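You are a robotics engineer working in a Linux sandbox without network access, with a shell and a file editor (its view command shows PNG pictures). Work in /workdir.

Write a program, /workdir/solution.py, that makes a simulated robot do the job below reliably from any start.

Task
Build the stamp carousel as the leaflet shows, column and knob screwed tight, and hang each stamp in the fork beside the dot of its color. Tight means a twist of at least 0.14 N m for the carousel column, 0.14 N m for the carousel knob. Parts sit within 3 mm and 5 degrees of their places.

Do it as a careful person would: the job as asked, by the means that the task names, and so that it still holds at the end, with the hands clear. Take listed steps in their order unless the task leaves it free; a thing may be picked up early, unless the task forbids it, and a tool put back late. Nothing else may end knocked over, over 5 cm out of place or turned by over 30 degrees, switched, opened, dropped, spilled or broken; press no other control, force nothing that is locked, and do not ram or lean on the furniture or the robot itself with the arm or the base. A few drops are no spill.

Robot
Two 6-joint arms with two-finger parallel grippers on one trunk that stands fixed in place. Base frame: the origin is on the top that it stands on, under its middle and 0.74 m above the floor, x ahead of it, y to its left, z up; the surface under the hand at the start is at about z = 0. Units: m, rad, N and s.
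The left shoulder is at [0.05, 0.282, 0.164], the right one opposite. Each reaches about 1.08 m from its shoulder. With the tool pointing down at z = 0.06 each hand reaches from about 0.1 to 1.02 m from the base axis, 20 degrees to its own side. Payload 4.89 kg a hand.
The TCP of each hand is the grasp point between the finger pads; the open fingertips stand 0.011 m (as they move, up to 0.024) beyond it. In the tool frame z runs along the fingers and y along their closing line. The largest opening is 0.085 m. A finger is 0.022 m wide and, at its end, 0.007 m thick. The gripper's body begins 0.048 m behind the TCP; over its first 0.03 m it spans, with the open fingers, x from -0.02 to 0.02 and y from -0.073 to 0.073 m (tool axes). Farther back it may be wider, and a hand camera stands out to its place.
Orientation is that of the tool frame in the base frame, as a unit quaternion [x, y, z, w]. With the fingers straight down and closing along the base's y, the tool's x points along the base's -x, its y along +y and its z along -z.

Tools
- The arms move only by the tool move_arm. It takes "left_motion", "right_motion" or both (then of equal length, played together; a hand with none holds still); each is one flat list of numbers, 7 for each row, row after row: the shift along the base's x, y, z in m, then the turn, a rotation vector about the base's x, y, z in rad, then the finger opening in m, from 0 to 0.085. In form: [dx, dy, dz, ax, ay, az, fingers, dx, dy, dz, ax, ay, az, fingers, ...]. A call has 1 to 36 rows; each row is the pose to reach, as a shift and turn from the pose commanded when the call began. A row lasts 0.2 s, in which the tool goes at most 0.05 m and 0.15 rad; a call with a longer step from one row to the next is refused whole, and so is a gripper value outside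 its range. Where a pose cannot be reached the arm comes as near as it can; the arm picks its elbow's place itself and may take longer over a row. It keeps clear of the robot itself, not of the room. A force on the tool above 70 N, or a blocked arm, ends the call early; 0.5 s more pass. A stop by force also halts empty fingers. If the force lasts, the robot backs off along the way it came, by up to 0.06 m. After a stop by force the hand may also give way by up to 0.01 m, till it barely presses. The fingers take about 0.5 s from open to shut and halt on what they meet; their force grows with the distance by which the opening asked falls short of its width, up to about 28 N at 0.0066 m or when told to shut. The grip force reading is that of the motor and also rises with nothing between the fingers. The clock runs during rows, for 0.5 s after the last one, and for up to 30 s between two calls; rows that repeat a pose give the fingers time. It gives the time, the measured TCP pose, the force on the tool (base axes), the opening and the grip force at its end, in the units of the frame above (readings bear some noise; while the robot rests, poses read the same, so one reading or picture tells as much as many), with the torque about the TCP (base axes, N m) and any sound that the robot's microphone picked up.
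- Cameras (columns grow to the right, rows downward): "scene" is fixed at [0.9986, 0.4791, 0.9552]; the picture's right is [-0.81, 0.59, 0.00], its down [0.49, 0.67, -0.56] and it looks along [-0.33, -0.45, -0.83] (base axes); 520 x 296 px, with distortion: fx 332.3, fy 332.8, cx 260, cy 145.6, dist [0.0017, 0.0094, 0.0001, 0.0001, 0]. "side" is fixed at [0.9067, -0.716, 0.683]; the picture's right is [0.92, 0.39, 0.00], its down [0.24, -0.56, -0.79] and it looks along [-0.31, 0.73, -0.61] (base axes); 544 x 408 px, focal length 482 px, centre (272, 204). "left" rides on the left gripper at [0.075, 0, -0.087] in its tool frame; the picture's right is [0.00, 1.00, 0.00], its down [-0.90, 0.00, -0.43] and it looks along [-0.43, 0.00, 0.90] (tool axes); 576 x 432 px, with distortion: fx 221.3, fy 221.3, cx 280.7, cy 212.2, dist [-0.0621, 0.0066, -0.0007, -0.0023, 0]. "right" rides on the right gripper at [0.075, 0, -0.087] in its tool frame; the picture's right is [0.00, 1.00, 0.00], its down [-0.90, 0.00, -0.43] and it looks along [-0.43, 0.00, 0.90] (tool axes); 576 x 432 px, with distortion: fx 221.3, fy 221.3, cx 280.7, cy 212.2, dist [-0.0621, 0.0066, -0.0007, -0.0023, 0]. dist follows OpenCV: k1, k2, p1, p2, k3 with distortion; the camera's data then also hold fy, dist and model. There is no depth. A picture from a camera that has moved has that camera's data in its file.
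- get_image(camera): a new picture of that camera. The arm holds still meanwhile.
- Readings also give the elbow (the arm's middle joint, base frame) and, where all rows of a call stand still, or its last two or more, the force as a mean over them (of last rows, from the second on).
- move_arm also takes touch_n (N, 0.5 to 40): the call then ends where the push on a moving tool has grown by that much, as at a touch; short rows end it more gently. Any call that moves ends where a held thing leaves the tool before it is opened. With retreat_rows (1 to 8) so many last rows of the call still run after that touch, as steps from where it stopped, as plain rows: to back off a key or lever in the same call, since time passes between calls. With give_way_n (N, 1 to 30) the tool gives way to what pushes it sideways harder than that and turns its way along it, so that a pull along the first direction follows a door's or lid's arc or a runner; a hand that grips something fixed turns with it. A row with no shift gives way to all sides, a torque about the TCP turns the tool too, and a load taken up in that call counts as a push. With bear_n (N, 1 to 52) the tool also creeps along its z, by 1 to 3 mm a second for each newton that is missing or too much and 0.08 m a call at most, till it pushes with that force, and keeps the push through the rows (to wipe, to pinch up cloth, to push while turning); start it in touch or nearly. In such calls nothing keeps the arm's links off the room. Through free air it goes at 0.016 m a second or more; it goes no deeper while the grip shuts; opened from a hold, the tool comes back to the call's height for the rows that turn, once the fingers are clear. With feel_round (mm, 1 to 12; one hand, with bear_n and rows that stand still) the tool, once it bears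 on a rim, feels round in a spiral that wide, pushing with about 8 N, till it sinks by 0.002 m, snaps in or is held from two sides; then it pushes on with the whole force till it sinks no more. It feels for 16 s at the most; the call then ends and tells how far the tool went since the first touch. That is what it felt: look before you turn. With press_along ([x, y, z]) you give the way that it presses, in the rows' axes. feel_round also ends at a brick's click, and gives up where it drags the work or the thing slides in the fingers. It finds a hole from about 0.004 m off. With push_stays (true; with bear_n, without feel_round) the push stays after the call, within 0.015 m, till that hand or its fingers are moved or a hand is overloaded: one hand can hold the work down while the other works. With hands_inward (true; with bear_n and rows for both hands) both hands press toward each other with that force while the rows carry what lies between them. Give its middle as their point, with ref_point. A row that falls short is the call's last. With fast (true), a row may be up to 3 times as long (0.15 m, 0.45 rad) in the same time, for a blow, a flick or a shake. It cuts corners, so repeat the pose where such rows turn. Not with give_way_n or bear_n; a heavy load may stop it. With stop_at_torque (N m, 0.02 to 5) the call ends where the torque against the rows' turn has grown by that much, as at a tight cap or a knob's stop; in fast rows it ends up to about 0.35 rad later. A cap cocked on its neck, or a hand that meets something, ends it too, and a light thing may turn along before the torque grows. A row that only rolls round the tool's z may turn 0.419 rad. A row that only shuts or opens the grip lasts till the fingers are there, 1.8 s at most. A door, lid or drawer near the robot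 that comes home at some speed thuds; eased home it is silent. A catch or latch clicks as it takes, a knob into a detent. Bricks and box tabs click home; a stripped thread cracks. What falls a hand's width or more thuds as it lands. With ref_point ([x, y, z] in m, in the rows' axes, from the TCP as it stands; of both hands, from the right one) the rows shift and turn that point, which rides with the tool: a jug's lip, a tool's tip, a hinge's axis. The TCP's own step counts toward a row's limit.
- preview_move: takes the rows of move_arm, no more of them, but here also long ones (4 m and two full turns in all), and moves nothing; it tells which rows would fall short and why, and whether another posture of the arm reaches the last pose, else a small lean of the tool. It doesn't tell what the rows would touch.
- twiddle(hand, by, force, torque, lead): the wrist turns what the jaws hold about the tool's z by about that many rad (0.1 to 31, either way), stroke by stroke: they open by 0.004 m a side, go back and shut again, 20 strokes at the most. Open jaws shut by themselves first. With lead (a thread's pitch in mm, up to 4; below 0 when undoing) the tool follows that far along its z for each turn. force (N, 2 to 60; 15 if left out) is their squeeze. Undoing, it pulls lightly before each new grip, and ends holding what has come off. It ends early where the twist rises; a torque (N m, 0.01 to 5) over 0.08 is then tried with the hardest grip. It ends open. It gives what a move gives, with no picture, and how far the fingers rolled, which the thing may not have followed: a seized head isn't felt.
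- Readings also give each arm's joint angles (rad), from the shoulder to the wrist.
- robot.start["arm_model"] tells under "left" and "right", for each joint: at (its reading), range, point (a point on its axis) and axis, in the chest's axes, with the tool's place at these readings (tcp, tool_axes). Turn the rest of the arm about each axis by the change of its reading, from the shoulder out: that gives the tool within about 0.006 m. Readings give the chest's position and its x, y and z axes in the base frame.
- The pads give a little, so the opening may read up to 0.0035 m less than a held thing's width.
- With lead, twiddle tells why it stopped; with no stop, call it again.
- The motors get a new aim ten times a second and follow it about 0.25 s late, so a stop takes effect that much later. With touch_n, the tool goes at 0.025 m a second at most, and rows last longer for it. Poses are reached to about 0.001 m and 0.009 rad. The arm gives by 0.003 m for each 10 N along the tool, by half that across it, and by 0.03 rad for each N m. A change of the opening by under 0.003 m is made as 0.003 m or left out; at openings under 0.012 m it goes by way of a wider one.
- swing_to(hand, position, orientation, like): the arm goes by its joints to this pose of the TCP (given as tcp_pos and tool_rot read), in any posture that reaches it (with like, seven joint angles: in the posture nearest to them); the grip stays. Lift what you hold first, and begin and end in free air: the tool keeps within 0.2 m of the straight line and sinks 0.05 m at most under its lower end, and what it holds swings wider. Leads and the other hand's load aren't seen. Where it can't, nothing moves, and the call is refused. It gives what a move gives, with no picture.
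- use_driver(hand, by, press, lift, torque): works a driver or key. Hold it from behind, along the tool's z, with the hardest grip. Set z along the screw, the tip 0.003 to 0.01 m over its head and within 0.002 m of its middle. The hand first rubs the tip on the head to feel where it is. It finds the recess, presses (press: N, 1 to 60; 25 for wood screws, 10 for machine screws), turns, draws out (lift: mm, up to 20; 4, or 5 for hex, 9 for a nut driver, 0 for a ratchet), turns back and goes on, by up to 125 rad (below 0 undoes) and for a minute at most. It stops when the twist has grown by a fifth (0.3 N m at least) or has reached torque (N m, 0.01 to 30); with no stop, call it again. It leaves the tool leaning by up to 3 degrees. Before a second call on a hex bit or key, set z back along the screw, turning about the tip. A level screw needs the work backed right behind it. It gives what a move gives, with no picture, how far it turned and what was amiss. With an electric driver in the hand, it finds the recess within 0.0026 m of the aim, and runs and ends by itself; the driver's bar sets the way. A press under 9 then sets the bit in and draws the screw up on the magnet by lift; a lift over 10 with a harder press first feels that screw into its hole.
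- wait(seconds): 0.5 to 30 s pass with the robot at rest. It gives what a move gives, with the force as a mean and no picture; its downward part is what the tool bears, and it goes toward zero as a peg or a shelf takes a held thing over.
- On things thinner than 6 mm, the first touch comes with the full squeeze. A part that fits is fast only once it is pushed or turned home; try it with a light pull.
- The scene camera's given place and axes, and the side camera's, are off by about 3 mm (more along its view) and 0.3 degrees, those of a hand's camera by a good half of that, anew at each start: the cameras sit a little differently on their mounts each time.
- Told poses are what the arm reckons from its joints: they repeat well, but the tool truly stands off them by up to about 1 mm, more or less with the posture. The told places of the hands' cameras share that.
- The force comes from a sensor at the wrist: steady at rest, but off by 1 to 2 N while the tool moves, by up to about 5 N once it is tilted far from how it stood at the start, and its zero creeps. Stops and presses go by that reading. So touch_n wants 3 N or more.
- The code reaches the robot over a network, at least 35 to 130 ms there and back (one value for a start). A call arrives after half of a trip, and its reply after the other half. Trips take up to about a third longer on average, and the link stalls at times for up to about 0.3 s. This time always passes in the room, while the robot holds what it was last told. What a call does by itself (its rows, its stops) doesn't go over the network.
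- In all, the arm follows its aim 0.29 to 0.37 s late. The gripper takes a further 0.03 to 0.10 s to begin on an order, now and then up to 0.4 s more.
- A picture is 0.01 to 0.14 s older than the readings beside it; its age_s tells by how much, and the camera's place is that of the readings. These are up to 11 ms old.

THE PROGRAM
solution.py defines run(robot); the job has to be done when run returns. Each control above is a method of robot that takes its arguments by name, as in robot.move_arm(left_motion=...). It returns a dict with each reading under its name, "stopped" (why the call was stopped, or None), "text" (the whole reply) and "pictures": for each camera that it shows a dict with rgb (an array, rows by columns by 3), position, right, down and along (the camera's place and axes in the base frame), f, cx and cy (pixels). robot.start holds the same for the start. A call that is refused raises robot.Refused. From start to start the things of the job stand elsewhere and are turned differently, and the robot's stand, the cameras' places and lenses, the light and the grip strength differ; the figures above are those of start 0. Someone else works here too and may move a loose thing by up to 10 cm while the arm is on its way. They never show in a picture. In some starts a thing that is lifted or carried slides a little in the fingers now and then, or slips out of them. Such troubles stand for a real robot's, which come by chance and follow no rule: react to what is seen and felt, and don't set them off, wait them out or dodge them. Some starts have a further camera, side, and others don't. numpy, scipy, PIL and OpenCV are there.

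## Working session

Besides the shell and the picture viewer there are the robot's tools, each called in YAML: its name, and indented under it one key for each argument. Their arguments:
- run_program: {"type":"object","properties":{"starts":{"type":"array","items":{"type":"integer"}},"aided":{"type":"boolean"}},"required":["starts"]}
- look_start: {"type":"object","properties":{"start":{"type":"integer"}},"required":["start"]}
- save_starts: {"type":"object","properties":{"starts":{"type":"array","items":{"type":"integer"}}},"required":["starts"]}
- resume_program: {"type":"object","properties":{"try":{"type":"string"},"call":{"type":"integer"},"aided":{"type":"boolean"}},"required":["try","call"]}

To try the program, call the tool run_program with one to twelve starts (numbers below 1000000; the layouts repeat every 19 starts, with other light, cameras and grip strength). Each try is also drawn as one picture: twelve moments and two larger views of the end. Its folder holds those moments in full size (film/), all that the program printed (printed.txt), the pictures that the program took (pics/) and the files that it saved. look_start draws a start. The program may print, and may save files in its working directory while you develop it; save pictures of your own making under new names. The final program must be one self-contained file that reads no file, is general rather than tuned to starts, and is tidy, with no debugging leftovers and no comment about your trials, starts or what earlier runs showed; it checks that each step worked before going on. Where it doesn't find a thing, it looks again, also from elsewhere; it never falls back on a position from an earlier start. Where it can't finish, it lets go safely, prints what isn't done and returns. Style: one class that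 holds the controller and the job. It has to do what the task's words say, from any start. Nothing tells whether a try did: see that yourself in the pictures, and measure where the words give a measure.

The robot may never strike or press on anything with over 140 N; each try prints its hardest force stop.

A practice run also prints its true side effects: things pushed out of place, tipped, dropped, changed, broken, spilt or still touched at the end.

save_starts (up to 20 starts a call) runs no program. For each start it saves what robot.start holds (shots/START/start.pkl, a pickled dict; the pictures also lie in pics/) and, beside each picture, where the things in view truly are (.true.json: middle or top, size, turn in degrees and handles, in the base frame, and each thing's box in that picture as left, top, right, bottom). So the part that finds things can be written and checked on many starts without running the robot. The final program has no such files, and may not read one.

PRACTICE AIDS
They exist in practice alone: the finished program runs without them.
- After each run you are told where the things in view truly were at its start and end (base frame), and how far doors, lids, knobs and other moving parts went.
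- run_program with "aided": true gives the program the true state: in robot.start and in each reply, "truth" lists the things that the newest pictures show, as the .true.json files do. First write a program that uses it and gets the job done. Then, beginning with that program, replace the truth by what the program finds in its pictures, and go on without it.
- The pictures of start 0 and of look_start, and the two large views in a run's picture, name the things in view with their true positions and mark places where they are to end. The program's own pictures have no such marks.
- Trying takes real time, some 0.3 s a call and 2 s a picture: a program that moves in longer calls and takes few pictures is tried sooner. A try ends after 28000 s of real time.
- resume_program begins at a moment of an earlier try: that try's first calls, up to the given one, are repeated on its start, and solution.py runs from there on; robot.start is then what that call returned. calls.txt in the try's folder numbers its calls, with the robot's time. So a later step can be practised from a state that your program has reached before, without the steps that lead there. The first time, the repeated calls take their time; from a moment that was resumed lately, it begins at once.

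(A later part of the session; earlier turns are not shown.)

View /workdir/runs/002_start1/pics/000_side.png

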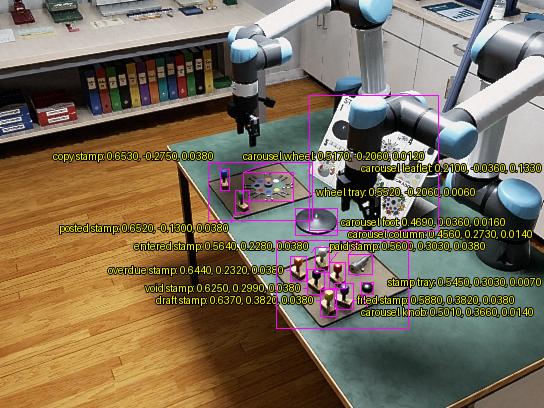

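```bash
cd /workdir; cat > tab.py <<'E'
import json,glob,pickle
for s in range(19):
    th={}
    for f in glob.glob(f'shots/{s}/pics/*.true.json'):
        for t in json.load(open(f))['things']: th[t['name']]=t
    st=pickle.load(open(f'shots/{s}/start.pkl','rb'))
    print('== start',s,list(st['pictures']),st['left_tcp_pos'],st['right_tcp_pos'],st['chest position'],{c:(p['rgb'].shape,p['f']) for c,p in st['pictures'].items()})
    for n in sorted(th):
        t=th[n]; print('  ',n,t['centre'],t['size'],t['yaw'],t['tilt'],t['foot_top_z'],{k:v for k,v in t.items() if k not in('name','centre','size','yaw','tilt','foot_top_z','box')} or '')
E
python3 tab.py
```

```text
== start 0 ['scene', 'right', 'left', 'side'] [0.5012, 0.2519, 0.3273] [0.5473, -0.1227, 0.3088] [-0.0001, 0.0001, 0.1641] {'scene': ((296, 520, 3), 332.3), 'right': ((432, 576, 3), 221.3), 'left': ((432, 576, 3), 221.3), 'side': ((408, 544, 3), 482.0)}
   carousel column [0.456, 0.303, 0.014] [0.028, 0.028, 0.096] -145.0 95 [-0.009, 0.036] 
   carousel foot [0.512, 0.052, 0.016] [0.132, 0.132, 0.031] 146.0 0 [0.0, 0.031] 
   carousel knob [0.46, 0.382, 0.014] [0.03, 0.03, 0.02] 87.0 0 [0.004, 0.024] 
   carousel leaflet [0.202, 0.064, 0.133] [0.42, 0.193, 0.265] 78.0 0 [0.0, 0.265] 
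   carousel wheel [0.496, -0.25, 0.012] [0.172, 0.172, 0.016] 109.0 0 [0.004, 0.02] 
   copy stamp [0.63, -0.321, 0.038] [0.044, 0.024, 0.068] 77.0 0 [0.004, 0.072] 
   draft stamp [0.632, 0.391, 0.038] [0.044, 0.024, 0.068] 131.0 0 [0.004, 0.072] 
   entered stamp [0.568, 0.223, 0.038] [0.044, 0.024, 0.068] 86.0 0 [0.004, 0.072] 
   filed stamp [0.585, 0.463, 0.034] [0.044, 0.024, 0.068] -16.0 0 [0.0, 0.068] 
   overdue stamp [0.648, 0.226, 0.038] [0.044, 0.024, 0.068] 102.0 0 [0.004, 0.072] 
   paid stamp [0.57, 0.32, 0.038] [0.044, 0.024, 0.068] -28.0 0 [0.004, 0.072] 
   posted stamp [0.632, -0.176, 0.038] [0.044, 0.024, 0.068] 104.0 0 [0.004, 0.072] 
   stamp tray [0.55, 0.297, 0.007] [0.24, 0.29, 0.013] 92.0 0 [0.0, 0.013] 
   void stamp [0.645, 0.3, 0.038] [0.044, 0.024, 0.068] 94.0 0 [0.004, 0.072] 
   wheel tray [0.531, -0.25, 0.006] [0.24, 0.29, 0.011] 89.0 0 [0.0, 0.011] 
== start 1 ['scene', 'right', 'left', 'side'] [0.5775, 0.3812, 0.2888] [0.6107, -0.1692, 0.2416] [-0.0001, 0.0001, 0.164] {'scene': ((296, 520, 3), 398.5), 'right': ((432, 576, 3), 221.3), 'left': ((432, 576, 3), 221.3), 'side': ((408, 544, 3), 560.5)}
   carousel column [0.456, 0.273, 0.014] [0.028, 0.028, 0.096] -71.0 95 [-0.009, 0.036] 
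   carousel foot [0.469, 0.036, 0.016] [0.132, 0.132, 0.031] 50.0 0 [0.0, 0.031] 
   carousel knob [0.501, 0.366, 0.014] [0.03, 0.03, 0.02] -65.0 0 [0.004, 0.024] 
   carousel leaflet [0.21, -0.036, 0.133] [0.42, 0.193, 0.265] 102.0 0 [0.0, 0.265] 
   carousel wheel [0.517, -0.206, 0.012] [0.172, 0.172, 0.016] 111.0 0 [0.004, 0.02] 
   copy stamp [0.653, -0.275, 0.038] [0.044, 0.024, 0.068] 79.0 0 [0.004, 0.072] 
   draft stamp [0.637, 0.382, 0.038] [0.044, 0.024, 0.068] 97.0 0 [0.004, 0.072] 
   entered stamp [0.564, 0.228, 0.038] [0.044, 0.024, 0.068] 87.0 0 [0.004, 0.072] 
   filed stamp [0.588, 0.382, 0.038] [0.044, 0.024, 0.068] 122.0 0 [0.004, 0.072] 
   overdue stamp [0.644, 0.232, 0.038] [0.044, 0.024, 0.068] 103.0 0 [0.004, 0.072] 
   paid stamp [0.56, 0.303, 0.038] [0.044, 0.024, 0.068] 100.0 0 [0.004, 0.072] 
   posted stamp [0.652, -0.13, 0.038] [0.044, 0.024, 0.068] 106.0 0 [0.004, 0.072] 
   stamp tray [0.545, 0.303, 0.007] [0.24, 0.29, 0.013] 93.0 0 [0.0, 0.013] 
   void stamp [0.625, 0.299, 0.038] [0.044, 0.024, 0.068] -76.0 0 [0.004, 0.072] 
   wheel tray [0.552, -0.206, 0.006] [0.24, 0.29, 0.011] 91.0 0 [0.0, 0.011] 
== start 2 ['scene', 'right', 'left', 'side'] [0.5196, 0.2115, 0.34] [0.5425, -0.1438, 0.3406] [-0.0, -0.0, 0.164] {'scene': ((296, 520, 3), 310.6), 'right': ((432, 576, 3), 221.3), 'left': ((432, 576, 3), 221.3), 'side': ((408, 544, 3), 483.6)}
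   carousel column [0.425, 0.249, 0.052] [0.028, 0.028, 0.096] 94.0 0 [0.004, 0.101] 
   carousel foot [0.478, 0.022, 0.016] [0.132, 0.132, 0.031] 19.0 0 [0.0, 0.031] 
   carousel knob [0.427, 0.347, 0.014] [0.03, 0.03, 0.02] -144.0 0 [0.004, 0.024] 
   carousel leaflet [0.191, -0.034, 0.133] [0.42, 0.193, 0.265] 89.0 0 [0.0, 0.265] 
   carousel wheel [0.439, -0.246, 0.012] [0.172, 0.172, 0.016] 122.0 0 [0.004, 0.02] 
   copy stamp [0.586, -0.287, 0.038] [0.044, 0.024, 0.068] 90.0 0 [0.004, 0.072] 
   draft stamp [0.59, 0.423, 0.034] [0.044, 0.024, 0.068] 8.0 0 [0.0, 0.068] 
   entered stamp [0.519, 0.181, 0.038] [0.044, 0.024, 0.068] 88.0 0 [0.004, 0.072] 
   filed stamp [0.47, 0.288, 0.038] [0.044, 0.024, 0.068] -89.0 0 [0.004, 0.072] 
   overdue stamp [0.599, 0.186, 0.038] [0.044, 0.024, 0.068] 104.0 0 [0.004, 0.072] 
   paid stamp [0.515, 0.255, 0.038] [0.044, 0.024, 0.068] 101.0 0 [0.004, 0.072] 
   posted stamp [0.557, -0.145, 0.038] [0.044, 0.024, 0.068] 117.0 0 [0.004, 0.072] 
   stamp tray [0.5, 0.254, 0.007] [0.24, 0.29, 0.013] 94.0 0 [0.0, 0.013] 
   void stamp [0.594, 0.261, 0.038] [0.044, 0.024, 0.068] 96.0 0 [0.004, 0.072] 
   wheel tray [0.474, -0.239, 0.006] [0.24, 0.29, 0.011] 102.0 0 [0.0, 0.011] 
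== start 3 ['scene', 'right', 'left', 'side'] [0.6252, 0.3395, 0.3313] [0.5357, -0.1668, 0.2703] [-0.0001, 0.0001, 0.164] {'scene': ((296, 520, 3), 306.9), 'right': ((432, 576, 3), 221.3), 'left': ((432, 576, 3), 221.3), 'side': ((408, 544, 3), 560.5)}
   carousel column [0.452, 0.318, 0.017] [0.028, 0.028, 0.096] -171.0 92 [0.001, 0.033] 
   carousel foot [0.519, 0.061, 0.016] [0.132, 0.132, 0.031] -179.0 0 [0.0, 0.031] 
   carousel knob [0.498, 0.376, 0.014] [0.03, 0.03, 0.02] -135.0 0 [0.004, 0.024] 
   carousel leaflet [0.192, 0.058, 0.133] [0.42, 0.193, 0.265] 85.0 0 [0.0, 0.265] 
   carousel wheel [0.514, -0.21, 0.012] [0.172, 0.172, 0.016] 114.0 0 [0.004, 0.02] 
   copy stamp [0.654, -0.27, 0.038] [0.044, 0.024, 0.068] 82.0 0 [0.004, 0.072] 
   draft stamp [0.643, 0.348, 0.038] [0.044, 0.024, 0.068] -18.0 0 [0.004, 0.072] 
   entered stamp [0.565, 0.225, 0.038] [0.044, 0.024, 0.068] 84.0 0 [0.004, 0.072] 
   filed stamp [0.477, 0.468, 0.034] [0.044, 0.024, 0.068] 115.0 0 [0.0, 0.068] 
   overdue stamp [0.645, 0.225, 0.038] [0.044, 0.024, 0.068] 100.0 0 [0.004, 0.072] 
   paid stamp [0.565, 0.3, 0.038] [0.044, 0.024, 0.068] 97.0 0 [0.004, 0.072] 
   posted stamp [0.644, -0.126, 0.038] [0.044, 0.024, 0.068] 109.0 0 [0.004, 0.072] 
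   stamp tray [0.55, 0.3, 0.007] [0.24, 0.29, 0.013] 90.0 0 [0.0, 0.013] 
   void stamp [0.621, 0.292, 0.038] [0.044, 0.024, 0.068] -17.0 0 [0.004, 0.072] 
   wheel tray [0.549, -0.207, 0.006] [0.24, 0.29, 0.011] 94.0 0 [0.0, 0.011] 
== start 4 ['scene', 'right', 'left', 'side'] [0.5894, 0.41, 0.2655] [0.5418, -0.1435, 0.3171] [-0.0002, -0.0001, 0.164] {'scene': ((296, 520, 3), 398.5), 'right': ((432, 576, 3), 221.3), 'left': ((432, 576, 3), 221.3), 'side': ((408, 544, 3), 560.5)}
   carousel column [0.475, 0.3, 0.052] [0.028, 0.028, 0.096] 90.0 0 [0.004, 0.101] 
   carousel foot [0.546, 0.061, 0.016] [0.132, 0.132, 0.031] 80.0 0 [0.0, 0.031] 
   carousel knob [0.455, 0.363, 0.014] [0.03, 0.03, 0.02] -22.0 0 [0.004, 0.024] 
   carousel leaflet [0.211, 0.007, 0.133] [0.42, 0.193, 0.265] 74.0 0 [0.0, 0.265] 
   carousel wheel [0.493, -0.175, 0.012] [0.172, 0.172, 0.016] 112.0 0 [0.004, 0.02] 
   copy stamp [0.631, -0.241, 0.038] [0.044, 0.024, 0.068] 80.0 0 [0.004, 0.072] 
   draft stamp [0.518, 0.46, 0.034] [0.044, 0.024, 0.068] 157.0 0 [0.0, 0.068] 
   entered stamp [0.565, 0.225, 0.038] [0.044, 0.024, 0.068] 84.0 0 [0.004, 0.072] 
   filed stamp [0.586, 0.366, 0.038] [0.044, 0.024, 0.068] 126.0 0 [0.004, 0.072] 
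   overdue stamp [0.645, 0.225, 0.038] [0.044, 0.024, 0.068] 100.0 0 [0.004, 0.072] 
   paid stamp [0.568, 0.289, 0.038] [0.044, 0.024, 0.068] 133.0 0 [0.004, 0.072] 
   posted stamp [0.626, -0.096, 0.038] [0.044, 0.024, 0.068] 107.0 0 [0.004, 0.072] 
   stamp tray [0.55, 0.3, 0.007] [0.24, 0.29, 0.013] 90.0 0 [0.0, 0.013] 
   void stamp [0.641, 0.315, 0.038] [0.044, 0.024, 0.068] -97.0 0 [0.004, 0.072] 
   wheel tray [0.528, -0.174, 0.006] [0.24, 0.29, 0.011] 92.0 0 [0.0, 0.011] 
== start 5 ['scene', 'right', 'left', 'side'] [0.5582, 0.2653, 0.2406] [0.5306, -0.1823, 0.3319] [-0.0001, -0.0001, 0.164] {'scene': ((296, 520, 3), 398.5), 'right': ((432, 576, 3), 221.3), 'left': ((432, 576, 3), 221.3), 'side': ((408, 544, 3), 560.5)}
   carousel column [0.502, 0.321, 0.014] [0.028, 0.028, 0.096] 38.0 95 [-0.009, 0.036] 
   carousel foot [0.542, 0.064, 0.016] [0.132, 0.132, 0.031] -86.0 0 [0.0, 0.031] 
   carousel knob [0.446, 0.461, 0.01] [0.03, 0.03, 0.02] 165.0 0 [0.0, 0.02] 
   carousel leaflet [0.21, 0.031, 0.133] [0.42, 0.193, 0.265] 87.0 0 [0.0, 0.265] 
   carousel wheel [0.506, -0.192, 0.012] [0.172, 0.172, 0.016] 88.0 0 [0.004, 0.02] 
   copy stamp [0.605, -0.307, 0.038] [0.044, 0.024, 0.068] 56.0 0 [0.004, 0.072] 
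   draft stamp [0.593, 0.37, 0.038] [0.044, 0.024, 0.068] -7.0 0 [0.004, 0.072] 
   entered stamp [0.553, 0.215, 0.038] [0.044, 0.024, 0.068] 81.0 0 [0.004, 0.072] 
   filed stamp [0.529, 0.453, 0.034] [0.044, 0.024, 0.068] 147.0 0 [0.0, 0.068] 
   overdue stamp [0.633, 0.211, 0.038] [0.044, 0.024, 0.068] 97.0 0 [0.004, 0.072] 
   paid stamp [0.557, 0.29, 0.038] [0.044, 0.024, 0.068] 94.0 0 [0.004, 0.072] 
   posted stamp [0.659, -0.173, 0.038] [0.044, 0.024, 0.068] 83.0 0 [0.004, 0.072] 
   stamp tray [0.542, 0.291, 0.007] [0.24, 0.29, 0.013] 87.0 0 [0.0, 0.013] 
   void stamp [0.625, 0.307, 0.038] [0.044, 0.024, 0.068] 171.0 0 [0.004, 0.072] 
   wheel tray [0.538, -0.205, 0.006] [0.24, 0.29, 0.011] 68.0 0 [0.0, 0.011] 
== start 6 ['scene', 'right', 'left', 'side'] [0.7001, 0.3732, 0.2441] [0.5336, -0.1734, 0.325] [0.0001, 0.0, 0.164] {'scene': ((296, 520, 3), 398.5), 'right': ((432, 576, 3), 221.3), 'left': ((432, 576, 3), 221.3), 'side': ((408, 544, 3), 560.5)}
   carousel column [0.487, 0.294, 0.014] [0.028, 0.028, 0.096] 105.0 95 [-0.008, 0.036] 
   carousel foot [0.502, 0.06, 0.016] [0.132, 0.132, 0.031] -119.0 0 [0.0, 0.031] 
   carousel knob [0.455, 0.402, 0.014] [0.03, 0.03, 0.02] 159.0 0 [0.004, 0.024] 
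   carousel wheel [0.503, -0.237, 0.012] [0.172, 0.172, 0.016] 131.0 0 [0.004, 0.02] 
   copy stamp [0.654, -0.255, 0.038] [0.044, 0.024, 0.068] 99.0 0 [0.004, 0.072] 
   draft stamp [0.645, 0.375, 0.038] [0.044, 0.024, 0.068] 94.0 0 [0.004, 0.072] 
   entered stamp [0.565, 0.225, 0.038] [0.044, 0.024, 0.068] 84.0 0 [0.004, 0.072] 
   filed stamp [0.534, 0.466, 0.034] [0.044, 0.024, 0.068] 96.0 0 [0.0, 0.068] 
   overdue stamp [0.645, 0.225, 0.038] [0.044, 0.024, 0.068] 100.0 0 [0.004, 0.072] 
   paid stamp [0.545, 0.288, 0.038] [0.044, 0.024, 0.068] 117.0 0 [0.004, 0.072] 
   posted stamp [0.603, -0.119, 0.038] [0.044, 0.024, 0.068] 126.0 0 [0.004, 0.072] 
   stamp tray [0.55, 0.3, 0.007] [0.24, 0.29, 0.013] 90.0 0 [0.0, 0.013] 
   void stamp [0.649, 0.288, 0.038] [0.044, 0.024, 0.068] -95.0 0 [0.004, 0.072] 
   wheel tray [0.536, -0.225, 0.006] [0.24, 0.29, 0.011] 111.0 0 [0.0, 0.011] 
== start 7 ['scene', 'right', 'left', 'side'] [0.6742, 0.3085, 0.2824] [0.604, -0.1632, 0.2999] [-0.0, -0.0002, 0.164] {'scene': ((296, 520, 3), 314.3), 'right': ((432, 576, 3), 221.3), 'left': ((432, 576, 3), 221.3), 'side': ((408, 544, 3), 560.5)}
   carousel column [0.506, 0.273, 0.014] [0.028, 0.028, 0.096] -69.0 96 [-0.005, 0.033] 
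   carousel foot [0.544, 0.02, 0.016] [0.132, 0.132, 0.031] -91.0 0 [0.0, 0.031] 
   carousel knob [0.519, 0.377, 0.014] [0.03, 0.03, 0.02] -17.0 0 [0.004, 0.024] 
   carousel wheel [0.473, -0.188, 0.012] [0.172, 0.172, 0.016] 109.0 0 [0.004, 0.02] 
   copy stamp [0.607, -0.26, 0.038] [0.044, 0.024, 0.068] 77.0 0 [0.004, 0.072] 
   draft stamp [0.466, 0.466, 0.034] [0.044, 0.024, 0.068] 158.0 0 [0.0, 0.068] 
   entered stamp [0.572, 0.215, 0.038] [0.044, 0.024, 0.068] 85.0 0 [0.004, 0.072] 
   filed stamp [0.569, 0.365, 0.038] [0.044, 0.024, 0.068] 82.0 0 [0.004, 0.072] 
   overdue stamp [0.652, 0.217, 0.038] [0.044, 0.024, 0.068] 101.0 0 [0.004, 0.072] 
   paid stamp [0.571, 0.29, 0.038] [0.044, 0.024, 0.068] 98.0 0 [0.004, 0.072] 
   posted stamp [0.61, -0.115, 0.038] [0.044, 0.024, 0.068] 104.0 0 [0.004, 0.072] 
   stamp tray [0.556, 0.29, 0.007] [0.24, 0.29, 0.013] 91.0 0 [0.0, 0.013] 
   void stamp [0.617, 0.295, 0.038] [0.044, 0.024, 0.068] 102.0 0 [0.004, 0.072] 
   wheel tray [0.508, -0.188, 0.006] [0.24, 0.29, 0.011] 89.0 0 [0.0, 0.011] 
== start 8 ['scene', 'right', 'left', 'side'] [0.6113, 0.316, 0.2511] [0.6168, -0.2266, 0.2501] [-0.0, -0.0001, 0.1642] {'scene': ((296, 520, 3), 398.5), 'right': ((432, 576, 3), 221.3), 'left': ((432, 576, 3), 221.3), 'side': ((408, 544, 3), 525.2)}
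   carousel column [0.47, 0.295, 0.052] [0.028, 0.028, 0.096] 89.0 0 [0.004, 0.101] 
   carousel foot [0.498, 0.046, 0.016] [0.132, 0.132, 0.031] 59.0 0 [0.0, 0.031] 
   carousel knob [0.514, 0.344, 0.014] [0.03, 0.03, 0.02] 5.0 0 [0.004, 0.024] 
   carousel wheel [0.502, -0.239, 0.012] [0.172, 0.172, 0.016] 110.0 0 [0.004, 0.02] 
   copy stamp [0.637, -0.309, 0.038] [0.044, 0.024, 0.068] 78.0 0 [0.004, 0.072] 
   draft stamp [0.639, 0.463, 0.034] [0.044, 0.024, 0.068] -115.0 0 [0.0, 0.068] 
   entered stamp [0.558, 0.218, 0.038] [0.044, 0.024, 0.068] 83.0 0 [0.004, 0.072] 
   filed stamp [0.548, 0.465, 0.034] [0.044, 0.024, 0.068] -131.0 0 [0.0, 0.068] 
   overdue stamp [0.638, 0.217, 0.038] [0.044, 0.024, 0.068] 99.0 0 [0.004, 0.072] 
   paid stamp [0.584, 0.305, 0.038] [0.044, 0.024, 0.068] -179.0 0 [0.004, 0.072] 
   posted stamp [0.637, -0.164, 0.038] [0.044, 0.024, 0.068] 105.0 0 [0.004, 0.072] 
   stamp tray [0.545, 0.294, 0.007] [0.24, 0.29, 0.013] 89.0 0 [0.0, 0.013] 
   void stamp [0.64, 0.292, 0.038] [0.044, 0.024, 0.068] 91.0 0 [0.004, 0.072] 
   wheel tray [0.537, -0.239, 0.006] [0.24, 0.29, 0.011] 90.0 0 [0.0, 0.011] 
== start 9 ['scene', 'right', 'left', 'side'] [0.5454, 0.2602, 0.2412] [0.586, -0.25, 0.347] [0.0, -0.0, 0.1641] {'scene': ((296, 520, 3), 369.3), 'right': ((432, 576, 3), 221.3), 'left': ((432, 576, 3), 221.3), 'side': ((408, 544, 3), 487.2)}
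   carousel column [0.427, 0.29, 0.014] [0.028, 0.028, 0.096] 172.0 95 [-0.009, 0.036] 
   carousel foot [0.458, -0.011, 0.016] [0.132, 0.132, 0.031] -137.0 0 [0.0, 0.031] 
   carousel knob [0.404, 0.401, 0.01] [0.03, 0.03, 0.02] 149.0 0 [0.0, 0.02] 
   carousel leaflet [0.204, 0.054, 0.133] [0.42, 0.193, 0.265] 86.0 0 [0.0, 0.265] 
   carousel wheel [0.491, -0.268, 0.012] [0.172, 0.172, 0.016] 109.0 0 [0.004, 0.02] 
   copy stamp [0.624, -0.341, 0.038] [0.044, 0.024, 0.068] 77.0 0 [0.004, 0.072] 
   draft stamp [0.543, 0.401, 0.034] [0.044, 0.024, 0.068] 163.0 0 [0.0, 0.068] 
   entered stamp [0.506, 0.161, 0.038] [0.044, 0.024, 0.068] 84.0 0 [0.004, 0.072] 
   filed stamp [0.506, 0.311, 0.038] [0.044, 0.024, 0.068] 81.0 0 [0.004, 0.072] 
   overdue stamp [0.586, 0.161, 0.038] [0.044, 0.024, 0.068] 100.0 0 [0.004, 0.072] 
   paid stamp [0.506, 0.236, 0.038] [0.044, 0.024, 0.068] 97.0 0 [0.004, 0.072] 
   posted stamp [0.628, -0.196, 0.038] [0.044, 0.024, 0.068] 104.0 0 [0.004, 0.072] 
   stamp tray [0.491, 0.236, 0.007] [0.24, 0.29, 0.013] 90.0 0 [0.0, 0.013] 
   void stamp [0.574, 0.264, 0.038] [0.044, 0.024, 0.068] -24.0 0 [0.004, 0.072] 
   wheel tray [0.526, -0.269, 0.006] [0.24, 0.29, 0.011] 89.0 0 [0.0, 0.011] 
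== start 10 ['scene', 'right', 'left', 'side'] [0.6035, 0.303, 0.3442] [0.5322, -0.1769, 0.3038] [-0.0001, -0.0, 0.1641] {'scene': ((296, 520, 3), 398.5), 'right': ((432, 576, 3), 221.3), 'left': ((432, 576, 3), 221.3), 'side': ((408, 544, 3), 485.3)}
   carousel column [0.431, 0.306, 0.019] [0.028, 0.028, 0.096] 57.0 89 [0.004, 0.033] 
   carousel foot [0.486, 0.052, 0.016] [0.132, 0.132, 0.031] -92.0 0 [0.0, 0.031] 
   carousel knob [0.486, 0.334, 0.014] [0.03, 0.03, 0.02] 61.0 0 [0.004, 0.024] 
   carousel leaflet [0.205, -0.028, 0.133] [0.42, 0.193, 0.265] 80.0 0 [0.0, 0.265] 
   carousel wheel [0.494, -0.249, 0.012] [0.172, 0.172, 0.016] 109.0 0 [0.004, 0.02] 
   copy stamp [0.628, -0.321, 0.038] [0.044, 0.024, 0.068] 77.0 0 [0.004, 0.072] 
   draft stamp [0.604, 0.382, 0.038] [0.044, 0.024, 0.068] 122.0 0 [0.004, 0.072] 
   entered stamp [0.584, 0.213, 0.038] [0.044, 0.024, 0.068] 90.0 0 [0.004, 0.072] 
   filed stamp [0.584, 0.461, 0.034] [0.044, 0.024, 0.068] 71.0 0 [0.0, 0.068] 
   overdue stamp [0.663, 0.222, 0.038] [0.044, 0.024, 0.068] 106.0 0 [0.004, 0.072] 
   paid stamp [0.575, 0.287, 0.038] [0.044, 0.024, 0.068] 103.0 0 [0.004, 0.072] 
   posted stamp [0.629, -0.176, 0.038] [0.044, 0.024, 0.068] 104.0 0 [0.004, 0.072] 
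   stamp tray [0.56, 0.286, 0.007] [0.24, 0.29, 0.013] 96.0 0 [0.0, 0.013] 
   void stamp [0.647, 0.285, 0.038] [0.044, 0.024, 0.068] 89.0 0 [0.004, 0.072] 
   wheel tray [0.529, -0.25, 0.006] [0.24, 0.29, 0.011] 89.0 0 [0.0, 0.011] 
== start 11 ['scene', 'right', 'left', 'side'] [0.6031, 0.2717, 0.2863] [0.546, -0.1299, 0.2778] [-0.0001, 0.0, 0.1641] {'scene': ((296, 520, 3), 398.5), 'right': ((432, 576, 3), 221.3), 'left': ((432, 576, 3), 221.3), 'side': ((408, 544, 3), 521.1)}
   carousel column [0.502, 0.283, 0.014] [0.028, 0.028, 0.096] 178.0 95 [-0.009, 0.036] 
   carousel foot [0.486, 0.049, 0.016] [0.132, 0.132, 0.031] 29.0 0 [0.0, 0.031] 
   carousel knob [0.522, 0.351, 0.014] [0.03, 0.03, 0.02] 107.0 0 [0.004, 0.024] 
   carousel leaflet [0.199, 0.042, 0.133] [0.42, 0.193, 0.265] 77.0 0 [0.0, 0.265] 
   carousel wheel [0.515, -0.23, 0.012] [0.172, 0.172, 0.016] 114.0 0 [0.004, 0.02] 
   copy stamp [0.654, -0.29, 0.038] [0.044, 0.024, 0.068] 82.0 0 [0.004, 0.072] 
   draft stamp [0.615, 0.357, 0.038] [0.044, 0.024, 0.068] 109.0 0 [0.004, 0.072] 
   entered stamp [0.56, 0.211, 0.038] [0.044, 0.024, 0.068] 86.0 0 [0.004, 0.072] 
   filed stamp [0.584, 0.441, 0.034] [0.044, 0.024, 0.068] -177.0 0 [0.0, 0.068] 
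   overdue stamp [0.64, 0.215, 0.038] [0.044, 0.024, 0.068] 102.0 0 [0.004, 0.072] 
   paid stamp [0.557, 0.286, 0.038] [0.044, 0.024, 0.068] 99.0 0 [0.004, 0.072] 
   posted stamp [0.645, -0.146, 0.038] [0.044, 0.024, 0.068] 109.0 0 [0.004, 0.072] 
   stamp tray [0.542, 0.286, 0.007] [0.24, 0.29, 0.013] 92.0 0 [0.0, 0.013] 
   void stamp [0.637, 0.29, 0.038] [0.044, 0.024, 0.068] 94.0 0 [0.004, 0.072] 
   wheel tray [0.55, -0.227, 0.006] [0.24, 0.29, 0.011] 94.0 0 [0.0, 0.011] 
== start 12 ['scene', 'right', 'left', 'side'] [0.5025, 0.25, 0.2797] [0.541, -0.1501, 0.3423] [-0.0, -0.0, 0.1642] {'scene': ((296, 520, 3), 347.0), 'right': ((432, 576, 3), 221.3), 'left': ((432, 576, 3), 221.3), 'side': ((408, 544, 3), 472.3)}
   carousel column [0.428, 0.263, 0.014] [0.028, 0.028, 0.096] 54.0 95 [-0.009, 0.036] 
   carousel foot [0.49, 0.0, 0.016] [0.132, 0.132, 0.031] -3.0 0 [0.0, 0.031] 
   carousel knob [0.472, 0.409, 0.01] [0.03, 0.03, 0.02] -1.0 0 [0.0, 0.02] 
   carousel leaflet [0.181, 0.006, 0.133] [0.42, 0.193, 0.265] 92.0 0 [0.0, 0.265] 
   carousel wheel [0.474, -0.234, 0.012] [0.172, 0.172, 0.016] 105.0 0 [0.004, 0.02] 
   copy stamp [0.603, -0.315, 0.038] [0.044, 0.024, 0.068] 73.0 0 [0.004, 0.072] 
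   draft stamp [0.574, 0.411, 0.034] [0.044, 0.024, 0.068] -133.0 0 [0.0, 0.068] 
   entered stamp [0.521, 0.164, 0.038] [0.044, 0.024, 0.068] 86.0 0 [0.004, 0.072] 
   filed stamp [0.504, 0.301, 0.038] [0.044, 0.024, 0.068] -6.0 0 [0.004, 0.072] 
   overdue stamp [0.601, 0.167, 0.038] [0.044, 0.024, 0.068] 102.0 0 [0.004, 0.072] 
   paid stamp [0.489, 0.236, 0.038] [0.044, 0.024, 0.068] -62.0 0 [0.004, 0.072] 
   posted stamp [0.616, -0.171, 0.038] [0.044, 0.024, 0.068] 100.0 0 [0.004, 0.072] 
   stamp tray [0.504, 0.238, 0.007] [0.24, 0.29, 0.013] 92.0 0 [0.0, 0.013] 
   void stamp [0.583, 0.27, 0.038] [0.044, 0.024, 0.068] -151.0 0 [0.004, 0.072] 
   wheel tray [0.509, -0.237, 0.006] [0.24, 0.29, 0.011] 85.0 0 [0.0, 0.011] 
== start 13 ['scene', 'right', 'left', 'side'] [0.5188, 0.2131, 0.2412] [0.4347, -0.1906, 0.2755] [0.0001, -0.0001, 0.164] {'scene': ((296, 520, 3), 398.5), 'right': ((432, 576, 3), 221.3), 'left': ((432, 576, 3), 221.3), 'side': ((408, 544, 3), 446.5)}
   carousel column [0.176, 0.138, 0.014] [0.028, 0.028, 0.096] -94.0 96 [-0.005, 0.033] 
   carousel foot [0.374, -0.038, 0.016] [0.132, 0.132, 0.031] 25.0 0 [0.0, 0.031] 
   carousel knob [0.064, 0.218, 0.01] [0.03, 0.03, 0.02] -93.0 0 [0.0, 0.02] 
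   carousel leaflet [0.176, -0.235, 0.133] [0.42, 0.193, 0.265] 145.0 0 [0.0, 0.265] 
   carousel wheel [0.567, -0.196, 0.012] [0.172, 0.172, 0.016] 163.0 0 [0.004, 0.02] 
   copy stamp [0.704, -0.13, 0.038] [0.044, 0.024, 0.068] 131.0 0 [0.004, 0.072] 
   draft stamp [0.262, 0.297, 0.038] [0.044, 0.024, 0.068] 139.0 0 [0.004, 0.072] 
   entered stamp [0.311, 0.134, 0.038] [0.044, 0.024, 0.068] 129.0 0 [0.004, 0.072] 
   filed stamp [0.13, 0.295, 0.034] [0.044, 0.024, 0.068] 137.0 0 [0.0, 0.068] 
   overdue stamp [0.368, 0.191, 0.038] [0.044, 0.024, 0.068] 145.0 0 [0.004, 0.072] 
   paid stamp [0.244, 0.204, 0.038] [0.044, 0.024, 0.068] 121.0 0 [0.004, 0.072] 
   posted stamp [0.587, -0.043, 0.038] [0.044, 0.024, 0.068] 158.0 0 [0.004, 0.072] 
   stamp tray [0.247, 0.177, 0.007] [0.24, 0.29, 0.013] 135.0 0 [0.0, 0.013] 
   void stamp [0.315, 0.244, 0.038] [0.044, 0.024, 0.068] 137.0 0 [0.004, 0.072] 
   wheel tray [0.588, -0.168, 0.006] [0.24, 0.29, 0.011] 143.0 0 [0.0, 0.011] 
== start 14 ['scene', 'right', 'left', 'side'] [0.4885, 0.2764, 0.316] [0.5913, -0.1599, 0.3189] [-0.0, 0.0001, 0.164] {'scene': ((296, 520, 3), 398.5), 'right': ((432, 576, 3), 221.3), 'left': ((432, 576, 3), 221.3), 'side': ((408, 544, 3), 485.2)}
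   carousel column [0.508, 0.321, 0.014] [0.028, 0.028, 0.096] -48.0 95 [-0.009, 0.036] 
   carousel foot [0.486, 0.041, 0.016] [0.132, 0.132, 0.031] -31.0 0 [0.0, 0.031] 
   carousel knob [0.428, 0.456, 0.01] [0.03, 0.03, 0.02] -130.0 0 [0.0, 0.02] 
   carousel leaflet [0.233, 0.128, 0.133] [0.42, 0.193, 0.265] 102.0 0 [0.0, 0.265] 
   carousel wheel [0.515, -0.235, 0.012] [0.172, 0.172, 0.016] 107.0 0 [0.004, 0.02] 
   copy stamp [0.646, -0.312, 0.038] [0.044, 0.024, 0.068] 75.0 0 [0.004, 0.072] 
   draft stamp [0.63, 0.393, 0.038] [0.044, 0.024, 0.068] -88.0 0 [0.004, 0.072] 
   entered stamp [0.565, 0.225, 0.038] [0.044, 0.024, 0.068] 84.0 0 [0.004, 0.072] 
   filed stamp [0.591, 0.473, 0.034] [0.044, 0.024, 0.068] 43.0 0 [0.0, 0.068] 
   overdue stamp [0.645, 0.225, 0.038] [0.044, 0.024, 0.068] 100.0 0 [0.004, 0.072] 
   paid stamp [0.57, 0.36, 0.038] [0.044, 0.024, 0.068] -68.0 0 [0.004, 0.072] 
   posted stamp [0.654, -0.167, 0.038] [0.044, 0.024, 0.068] 102.0 0 [0.004, 0.072] 
   stamp tray [0.55, 0.3, 0.007] [0.24, 0.29, 0.013] 90.0 0 [0.0, 0.013] 
   void stamp [0.645, 0.3, 0.038] [0.044, 0.024, 0.068] 92.0 0 [0.004, 0.072] 
   wheel tray [0.55, -0.236, 0.006] [0.24, 0.29, 0.011] 87.0 0 [0.0, 0.011] 
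== start 15 ['scene', 'right', 'left', 'side'] [0.5288, 0.2867, 0.3043] [0.61, -0.1937, 0.3167] [-0.0, -0.0001, 0.1641] {'scene': ((296, 520, 3), 398.5), 'right': ((432, 576, 3), 221.3), 'left': ((432, 576, 3), 221.3), 'side': ((408, 544, 3), 416.0)}
   carousel column [0.432, 0.335, 0.016] [0.028, 0.028, 0.096] -165.0 93 [0.0, 0.033] 
   carousel foot [0.479, 0.031, 0.016] [0.132, 0.132, 0.031] -161.0 0 [0.0, 0.031] 
   carousel knob [0.45, 0.471, 0.01] [0.03, 0.03, 0.02] 122.0 0 [0.0, 0.02] 
   carousel wheel [0.495, -0.221, 0.012] [0.172, 0.172, 0.016] 97.0 0 [0.004, 0.02] 
   copy stamp [0.61, -0.32, 0.038] [0.044, 0.024, 0.068] 65.0 0 [0.004, 0.072] 
   draft stamp [0.618, 0.393, 0.038] [0.044, 0.024, 0.068] 174.0 0 [0.004, 0.072] 
   entered stamp [0.565, 0.225, 0.038] [0.044, 0.024, 0.068] 84.0 0 [0.004, 0.072] 
   filed stamp [0.65, 0.458, 0.034] [0.044, 0.024, 0.068] 156.0 0 [0.0, 0.068] 
   overdue stamp [0.645, 0.225, 0.038] [0.044, 0.024, 0.068] 100.0 0 [0.004, 0.072] 
   paid stamp [0.545, 0.308, 0.038] [0.044, 0.024, 0.068] 147.0 0 [0.004, 0.072] 
   posted stamp [0.644, -0.179, 0.038] [0.044, 0.024, 0.068] 92.0 0 [0.004, 0.072] 
   stamp tray [0.55, 0.3, 0.007] [0.24, 0.29, 0.013] 90.0 0 [0.0, 0.013] 
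   void stamp [0.645, 0.3, 0.038] [0.044, 0.024, 0.068] 92.0 0 [0.004, 0.072] 
   wheel tray [0.529, -0.229, 0.006] [0.24, 0.29, 0.011] 77.0 0 [0.0, 0.011] 
== start 16 ['scene', 'right', 'left', 'side'] [0.6125, 0.2955, 0.3126] [0.5316, -0.1797, 0.2407] [0.0, 0.0001, 0.164] {'scene': ((296, 520, 3), 398.5), 'right': ((432, 576, 3), 221.3), 'left': ((432, 576, 3), 221.3), 'side': ((408, 544, 3), 560.5)}
   carousel column [0.444, 0.324, 0.017] [0.028, 0.028, 0.096] -143.0 92 [0.001, 0.033] 
   carousel foot [0.508, 0.049, 0.016] [0.132, 0.132, 0.031] -43.0 0 [0.0, 0.031] 
   carousel knob [0.462, 0.384, 0.014] [0.03, 0.03, 0.02] 101.0 0 [0.004, 0.024] 
   carousel wheel [0.522, -0.237, 0.012] [0.172, 0.172, 0.016] 100.0 0 [0.004, 0.02] 
   copy stamp [0.642, -0.33, 0.038] [0.044, 0.024, 0.068] 68.0 0 [0.004, 0.072] 
   draft stamp [0.614, 0.4, 0.038] [0.044, 0.024, 0.068] 17.0 0 [0.004, 0.072] 
   entered stamp [0.579, 0.254, 0.038] [0.044, 0.024, 0.068] 95.0 0 [0.004, 0.072] 
   filed stamp [0.531, 0.413, 0.038] [0.044, 0.024, 0.068] -92.0 0 [0.004, 0.072] 
   overdue stamp [0.658, 0.27, 0.038] [0.044, 0.024, 0.068] 111.0 0 [0.004, 0.072] 
   paid stamp [0.535, 0.336, 0.038] [0.044, 0.024, 0.068] 168.0 0 [0.004, 0.072] 
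   posted stamp [0.668, -0.187, 0.038] [0.044, 0.024, 0.068] 95.0 0 [0.004, 0.072] 
   stamp tray [0.55, 0.325, 0.007] [0.24, 0.29, 0.013] 101.0 0 [0.0, 0.013] 
   void stamp [0.643, 0.343, 0.038] [0.044, 0.024, 0.068] 103.0 0 [0.004, 0.072] 
   wheel tray [0.556, -0.243, 0.006] [0.24, 0.29, 0.011] 80.0 0 [0.0, 0.011] 
== start 17 ['scene', 'right', 'left', 'side'] [0.5618, 0.2545, 0.2678] [0.5754, -0.1939, 0.2921] [0.0002, -0.0, 0.164] {'scene': ((296, 520, 3), 356.2), 'right': ((432, 576, 3), 221.3), 'left': ((432, 576, 3), 221.3), 'side': ((408, 544, 3), 529.4)}
   carousel column [0.514, 0.283, 0.014] [0.028, 0.028, 0.096] 51.0 96 [-0.005, 0.033] 
   carousel foot [0.496, 0.047, 0.016] [0.132, 0.132, 0.031] -74.0 0 [0.0, 0.031] 
   carousel knob [0.455, 0.45, 0.01] [0.03, 0.03, 0.02] -50.0 0 [0.0, 0.02] 
   carousel leaflet [0.233, -0.004, 0.133] [0.42, 0.193, 0.265] 84.0 0 [0.0, 0.265] 
   carousel wheel [0.516, -0.208, 0.012] [0.172, 0.172, 0.016] 114.0 0 [0.004, 0.02] 
   copy stamp [0.656, -0.267, 0.038] [0.044, 0.024, 0.068] 82.0 0 [0.004, 0.072] 
   draft stamp [0.632, 0.344, 0.038] [0.044, 0.024, 0.068] 35.0 0 [0.004, 0.072] 
   entered stamp [0.576, 0.214, 0.038] [0.044, 0.024, 0.068] 85.0 0 [0.004, 0.072] 
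   filed stamp [0.636, 0.47, 0.034] [0.044, 0.024, 0.068] 57.0 0 [0.0, 0.068] 
   overdue stamp [0.656, 0.215, 0.038] [0.044, 0.024, 0.068] 101.0 0 [0.004, 0.072] 
   paid stamp [0.575, 0.289, 0.038] [0.044, 0.024, 0.068] 98.0 0 [0.004, 0.072] 
   posted stamp [0.645, -0.123, 0.038] [0.044, 0.024, 0.068] 109.0 0 [0.004, 0.072] 
   stamp tray [0.56, 0.289, 0.007] [0.24, 0.29, 0.013] 91.0 0 [0.0, 0.013] 
   void stamp [0.631, 0.294, 0.038] [0.044, 0.024, 0.068] -9.0 0 [0.004, 0.072] 
   wheel tray [0.551, -0.205, 0.006] [0.24, 0.29, 0.011] 94.0 0 [0.0, 0.011] 
== start 18 ['scene', 'right', 'left', 'side'] [0.5391, 0.1561, 0.3481] [0.5554, -0.2949, 0.3024] [-0.0001, 0.0001, 0.1639] {'scene': ((296, 520, 3), 398.5), 'right': ((432, 576, 3), 221.3), 'left': ((432, 576, 3), 221.3), 'side': ((408, 544, 3), 560.5)}
   carousel column [0.449, 0.24, 0.014] [0.028, 0.028, 0.096] 92.0 96 [-0.005, 0.033] 
   carousel foot [0.533, -0.033, 0.016] [0.132, 0.132, 0.031] 30.0 0 [0.0, 0.031] 
   carousel knob [0.475, 0.349, 0.01] [0.03, 0.03, 0.02] 43.0 0 [0.0, 0.02] 
   carousel leaflet [0.233, 0.019, 0.133] [0.42, 0.193, 0.265] 79.0 0 [0.0, 0.265] 
   carousel wheel [0.536, -0.342, 0.012] [0.172, 0.172, 0.016] 108.0 0 [0.004, 0.02] 
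   copy stamp [0.669, -0.417, 0.038] [0.044, 0.024, 0.068] 76.0 0 [0.004, 0.072] 
   draft stamp [0.571, 0.364, 0.034] [0.044, 0.024, 0.068] -1.0 0 [0.0, 0.068] 
   entered stamp [0.565, 0.125, 0.038] [0.044, 0.024, 0.068] 84.0 0 [0.004, 0.072] 
   filed stamp [0.495, 0.291, 0.038] [0.044, 0.024, 0.068] -152.0 0 [0.004, 0.072] 
   overdue stamp [0.645, 0.125, 0.038] [0.044, 0.024, 0.068] 100.0 0 [0.004, 0.072] 
   paid stamp [0.53, 0.207, 0.038] [0.044, 0.024, 0.068] -142.0 0 [0.004, 0.072] 
   posted stamp [0.674, -0.272, 0.038] [0.044, 0.024, 0.068] 103.0 0 [0.004, 0.072] 
   stamp tray [0.55, 0.2, 0.007] [0.24, 0.29, 0.013] 90.0 0 [0.0, 0.013] 
   void stamp [0.645, 0.2, 0.038] [0.044, 0.024, 0.068] 92.0 0 [0.004, 0.072] 
   wheel tray [0.571, -0.344, 0.006] [0.24, 0.29, 0.011] 88.0 0 [0.0, 0.011] 
```

```bash
cd /workdir; python3 -c "
import pickle,cv2,numpy as np
s=pickle.load(open('shots/0/start.pkl','rb'))
im=s['pictures']['side']['rgb'][40:250,0:230]
cv2.imwrite('pics/a.png',cv2.resize(im[:,:,::-1],None,fx=5,fy=5,interpolation=cv2.INTER_CUBIC))
for c in ('left','right'):
  im=s['pictures'][c]['rgb']
  cv2.imwrite(f'pics/{c}.png',cv2.resize(im[:260,:,::-1],None,fx=3,fy=3,interpolation=cv2.INTER_CUBIC))
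"
```

```text
(no output)
```

View /workdir/pics/a.png

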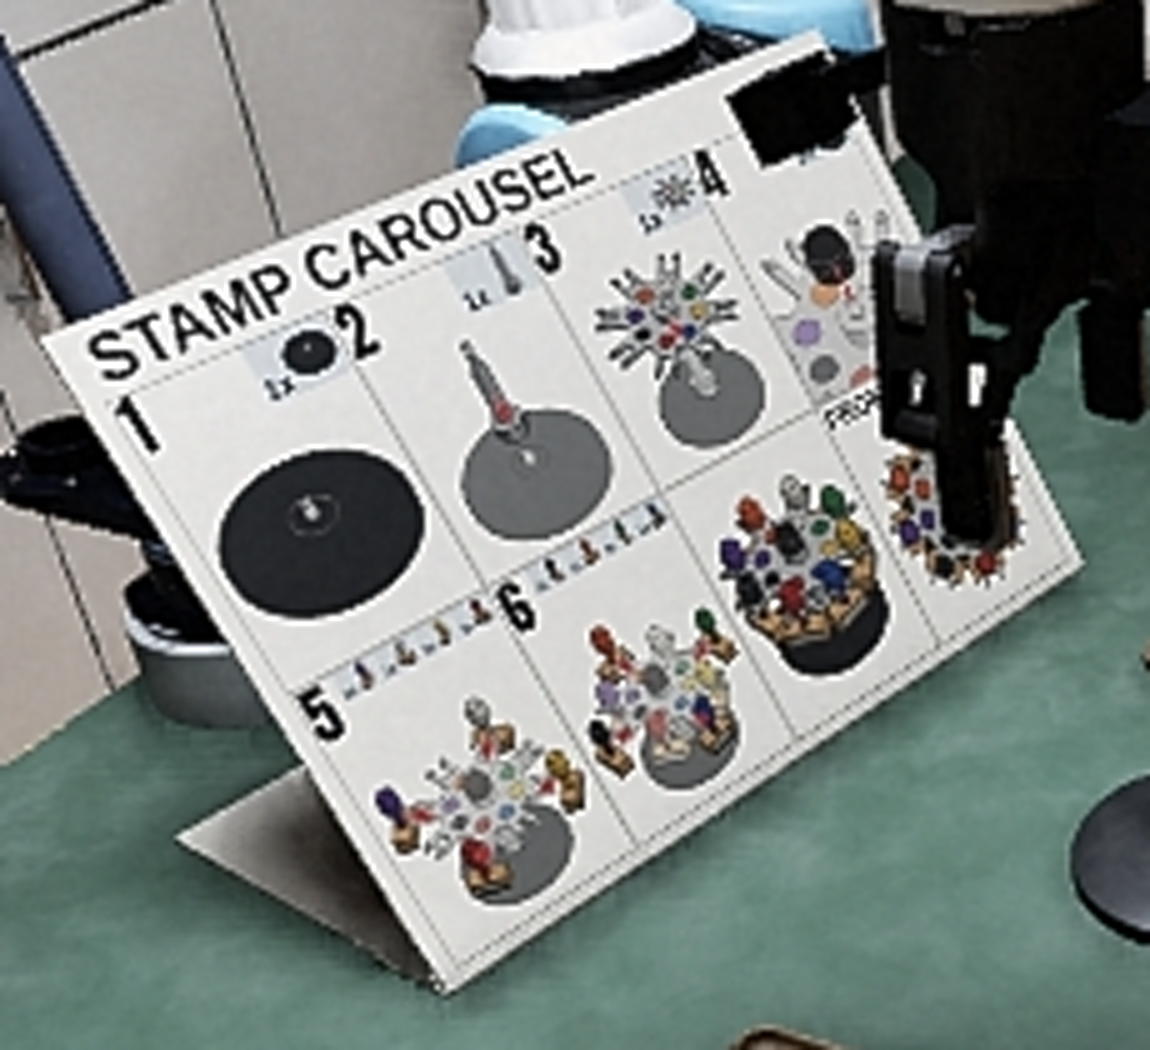

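View /workdir/pics/left.png

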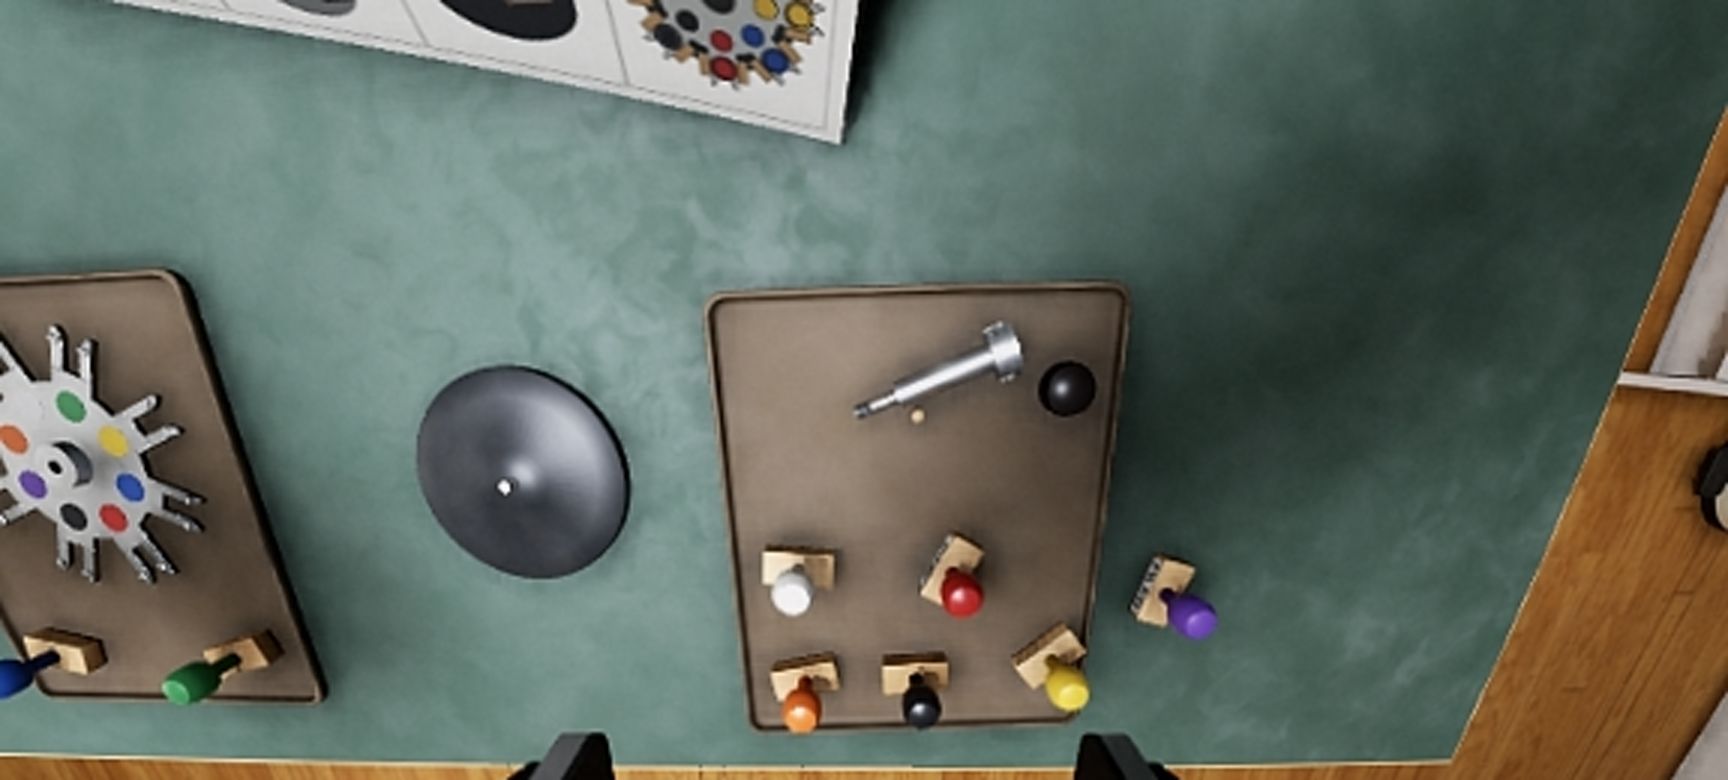

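```bash
cd /workdir; python3 -c "
import pickle,cv2,numpy as np
for name,cam in (('m_left','left'),('m_scene','scene')):
  ims=[]
  for s in range(19):
    st=pickle.load(open(f'shots/{s}/start.pkl','rb'))
    im=st['pictures'][cam]['rgb'][:,:,::-1].copy()
    im=im[:290] if cam=='left' else im
    im=cv2.resize(im,(480,260),interpolation=cv2.INTER_AREA)
    cv2.putText(im,str(s),(5,20),0,0.7,(0,255,255),2)
    ims.append(im)
  ims.append(ims[0]*0)
  cv2.imwrite(f'pics/{name}.png',np.vstack([np.hstack(ims[i:i+4]) for i in range(0,20,4)]))
"
```

```text
(no output)
```

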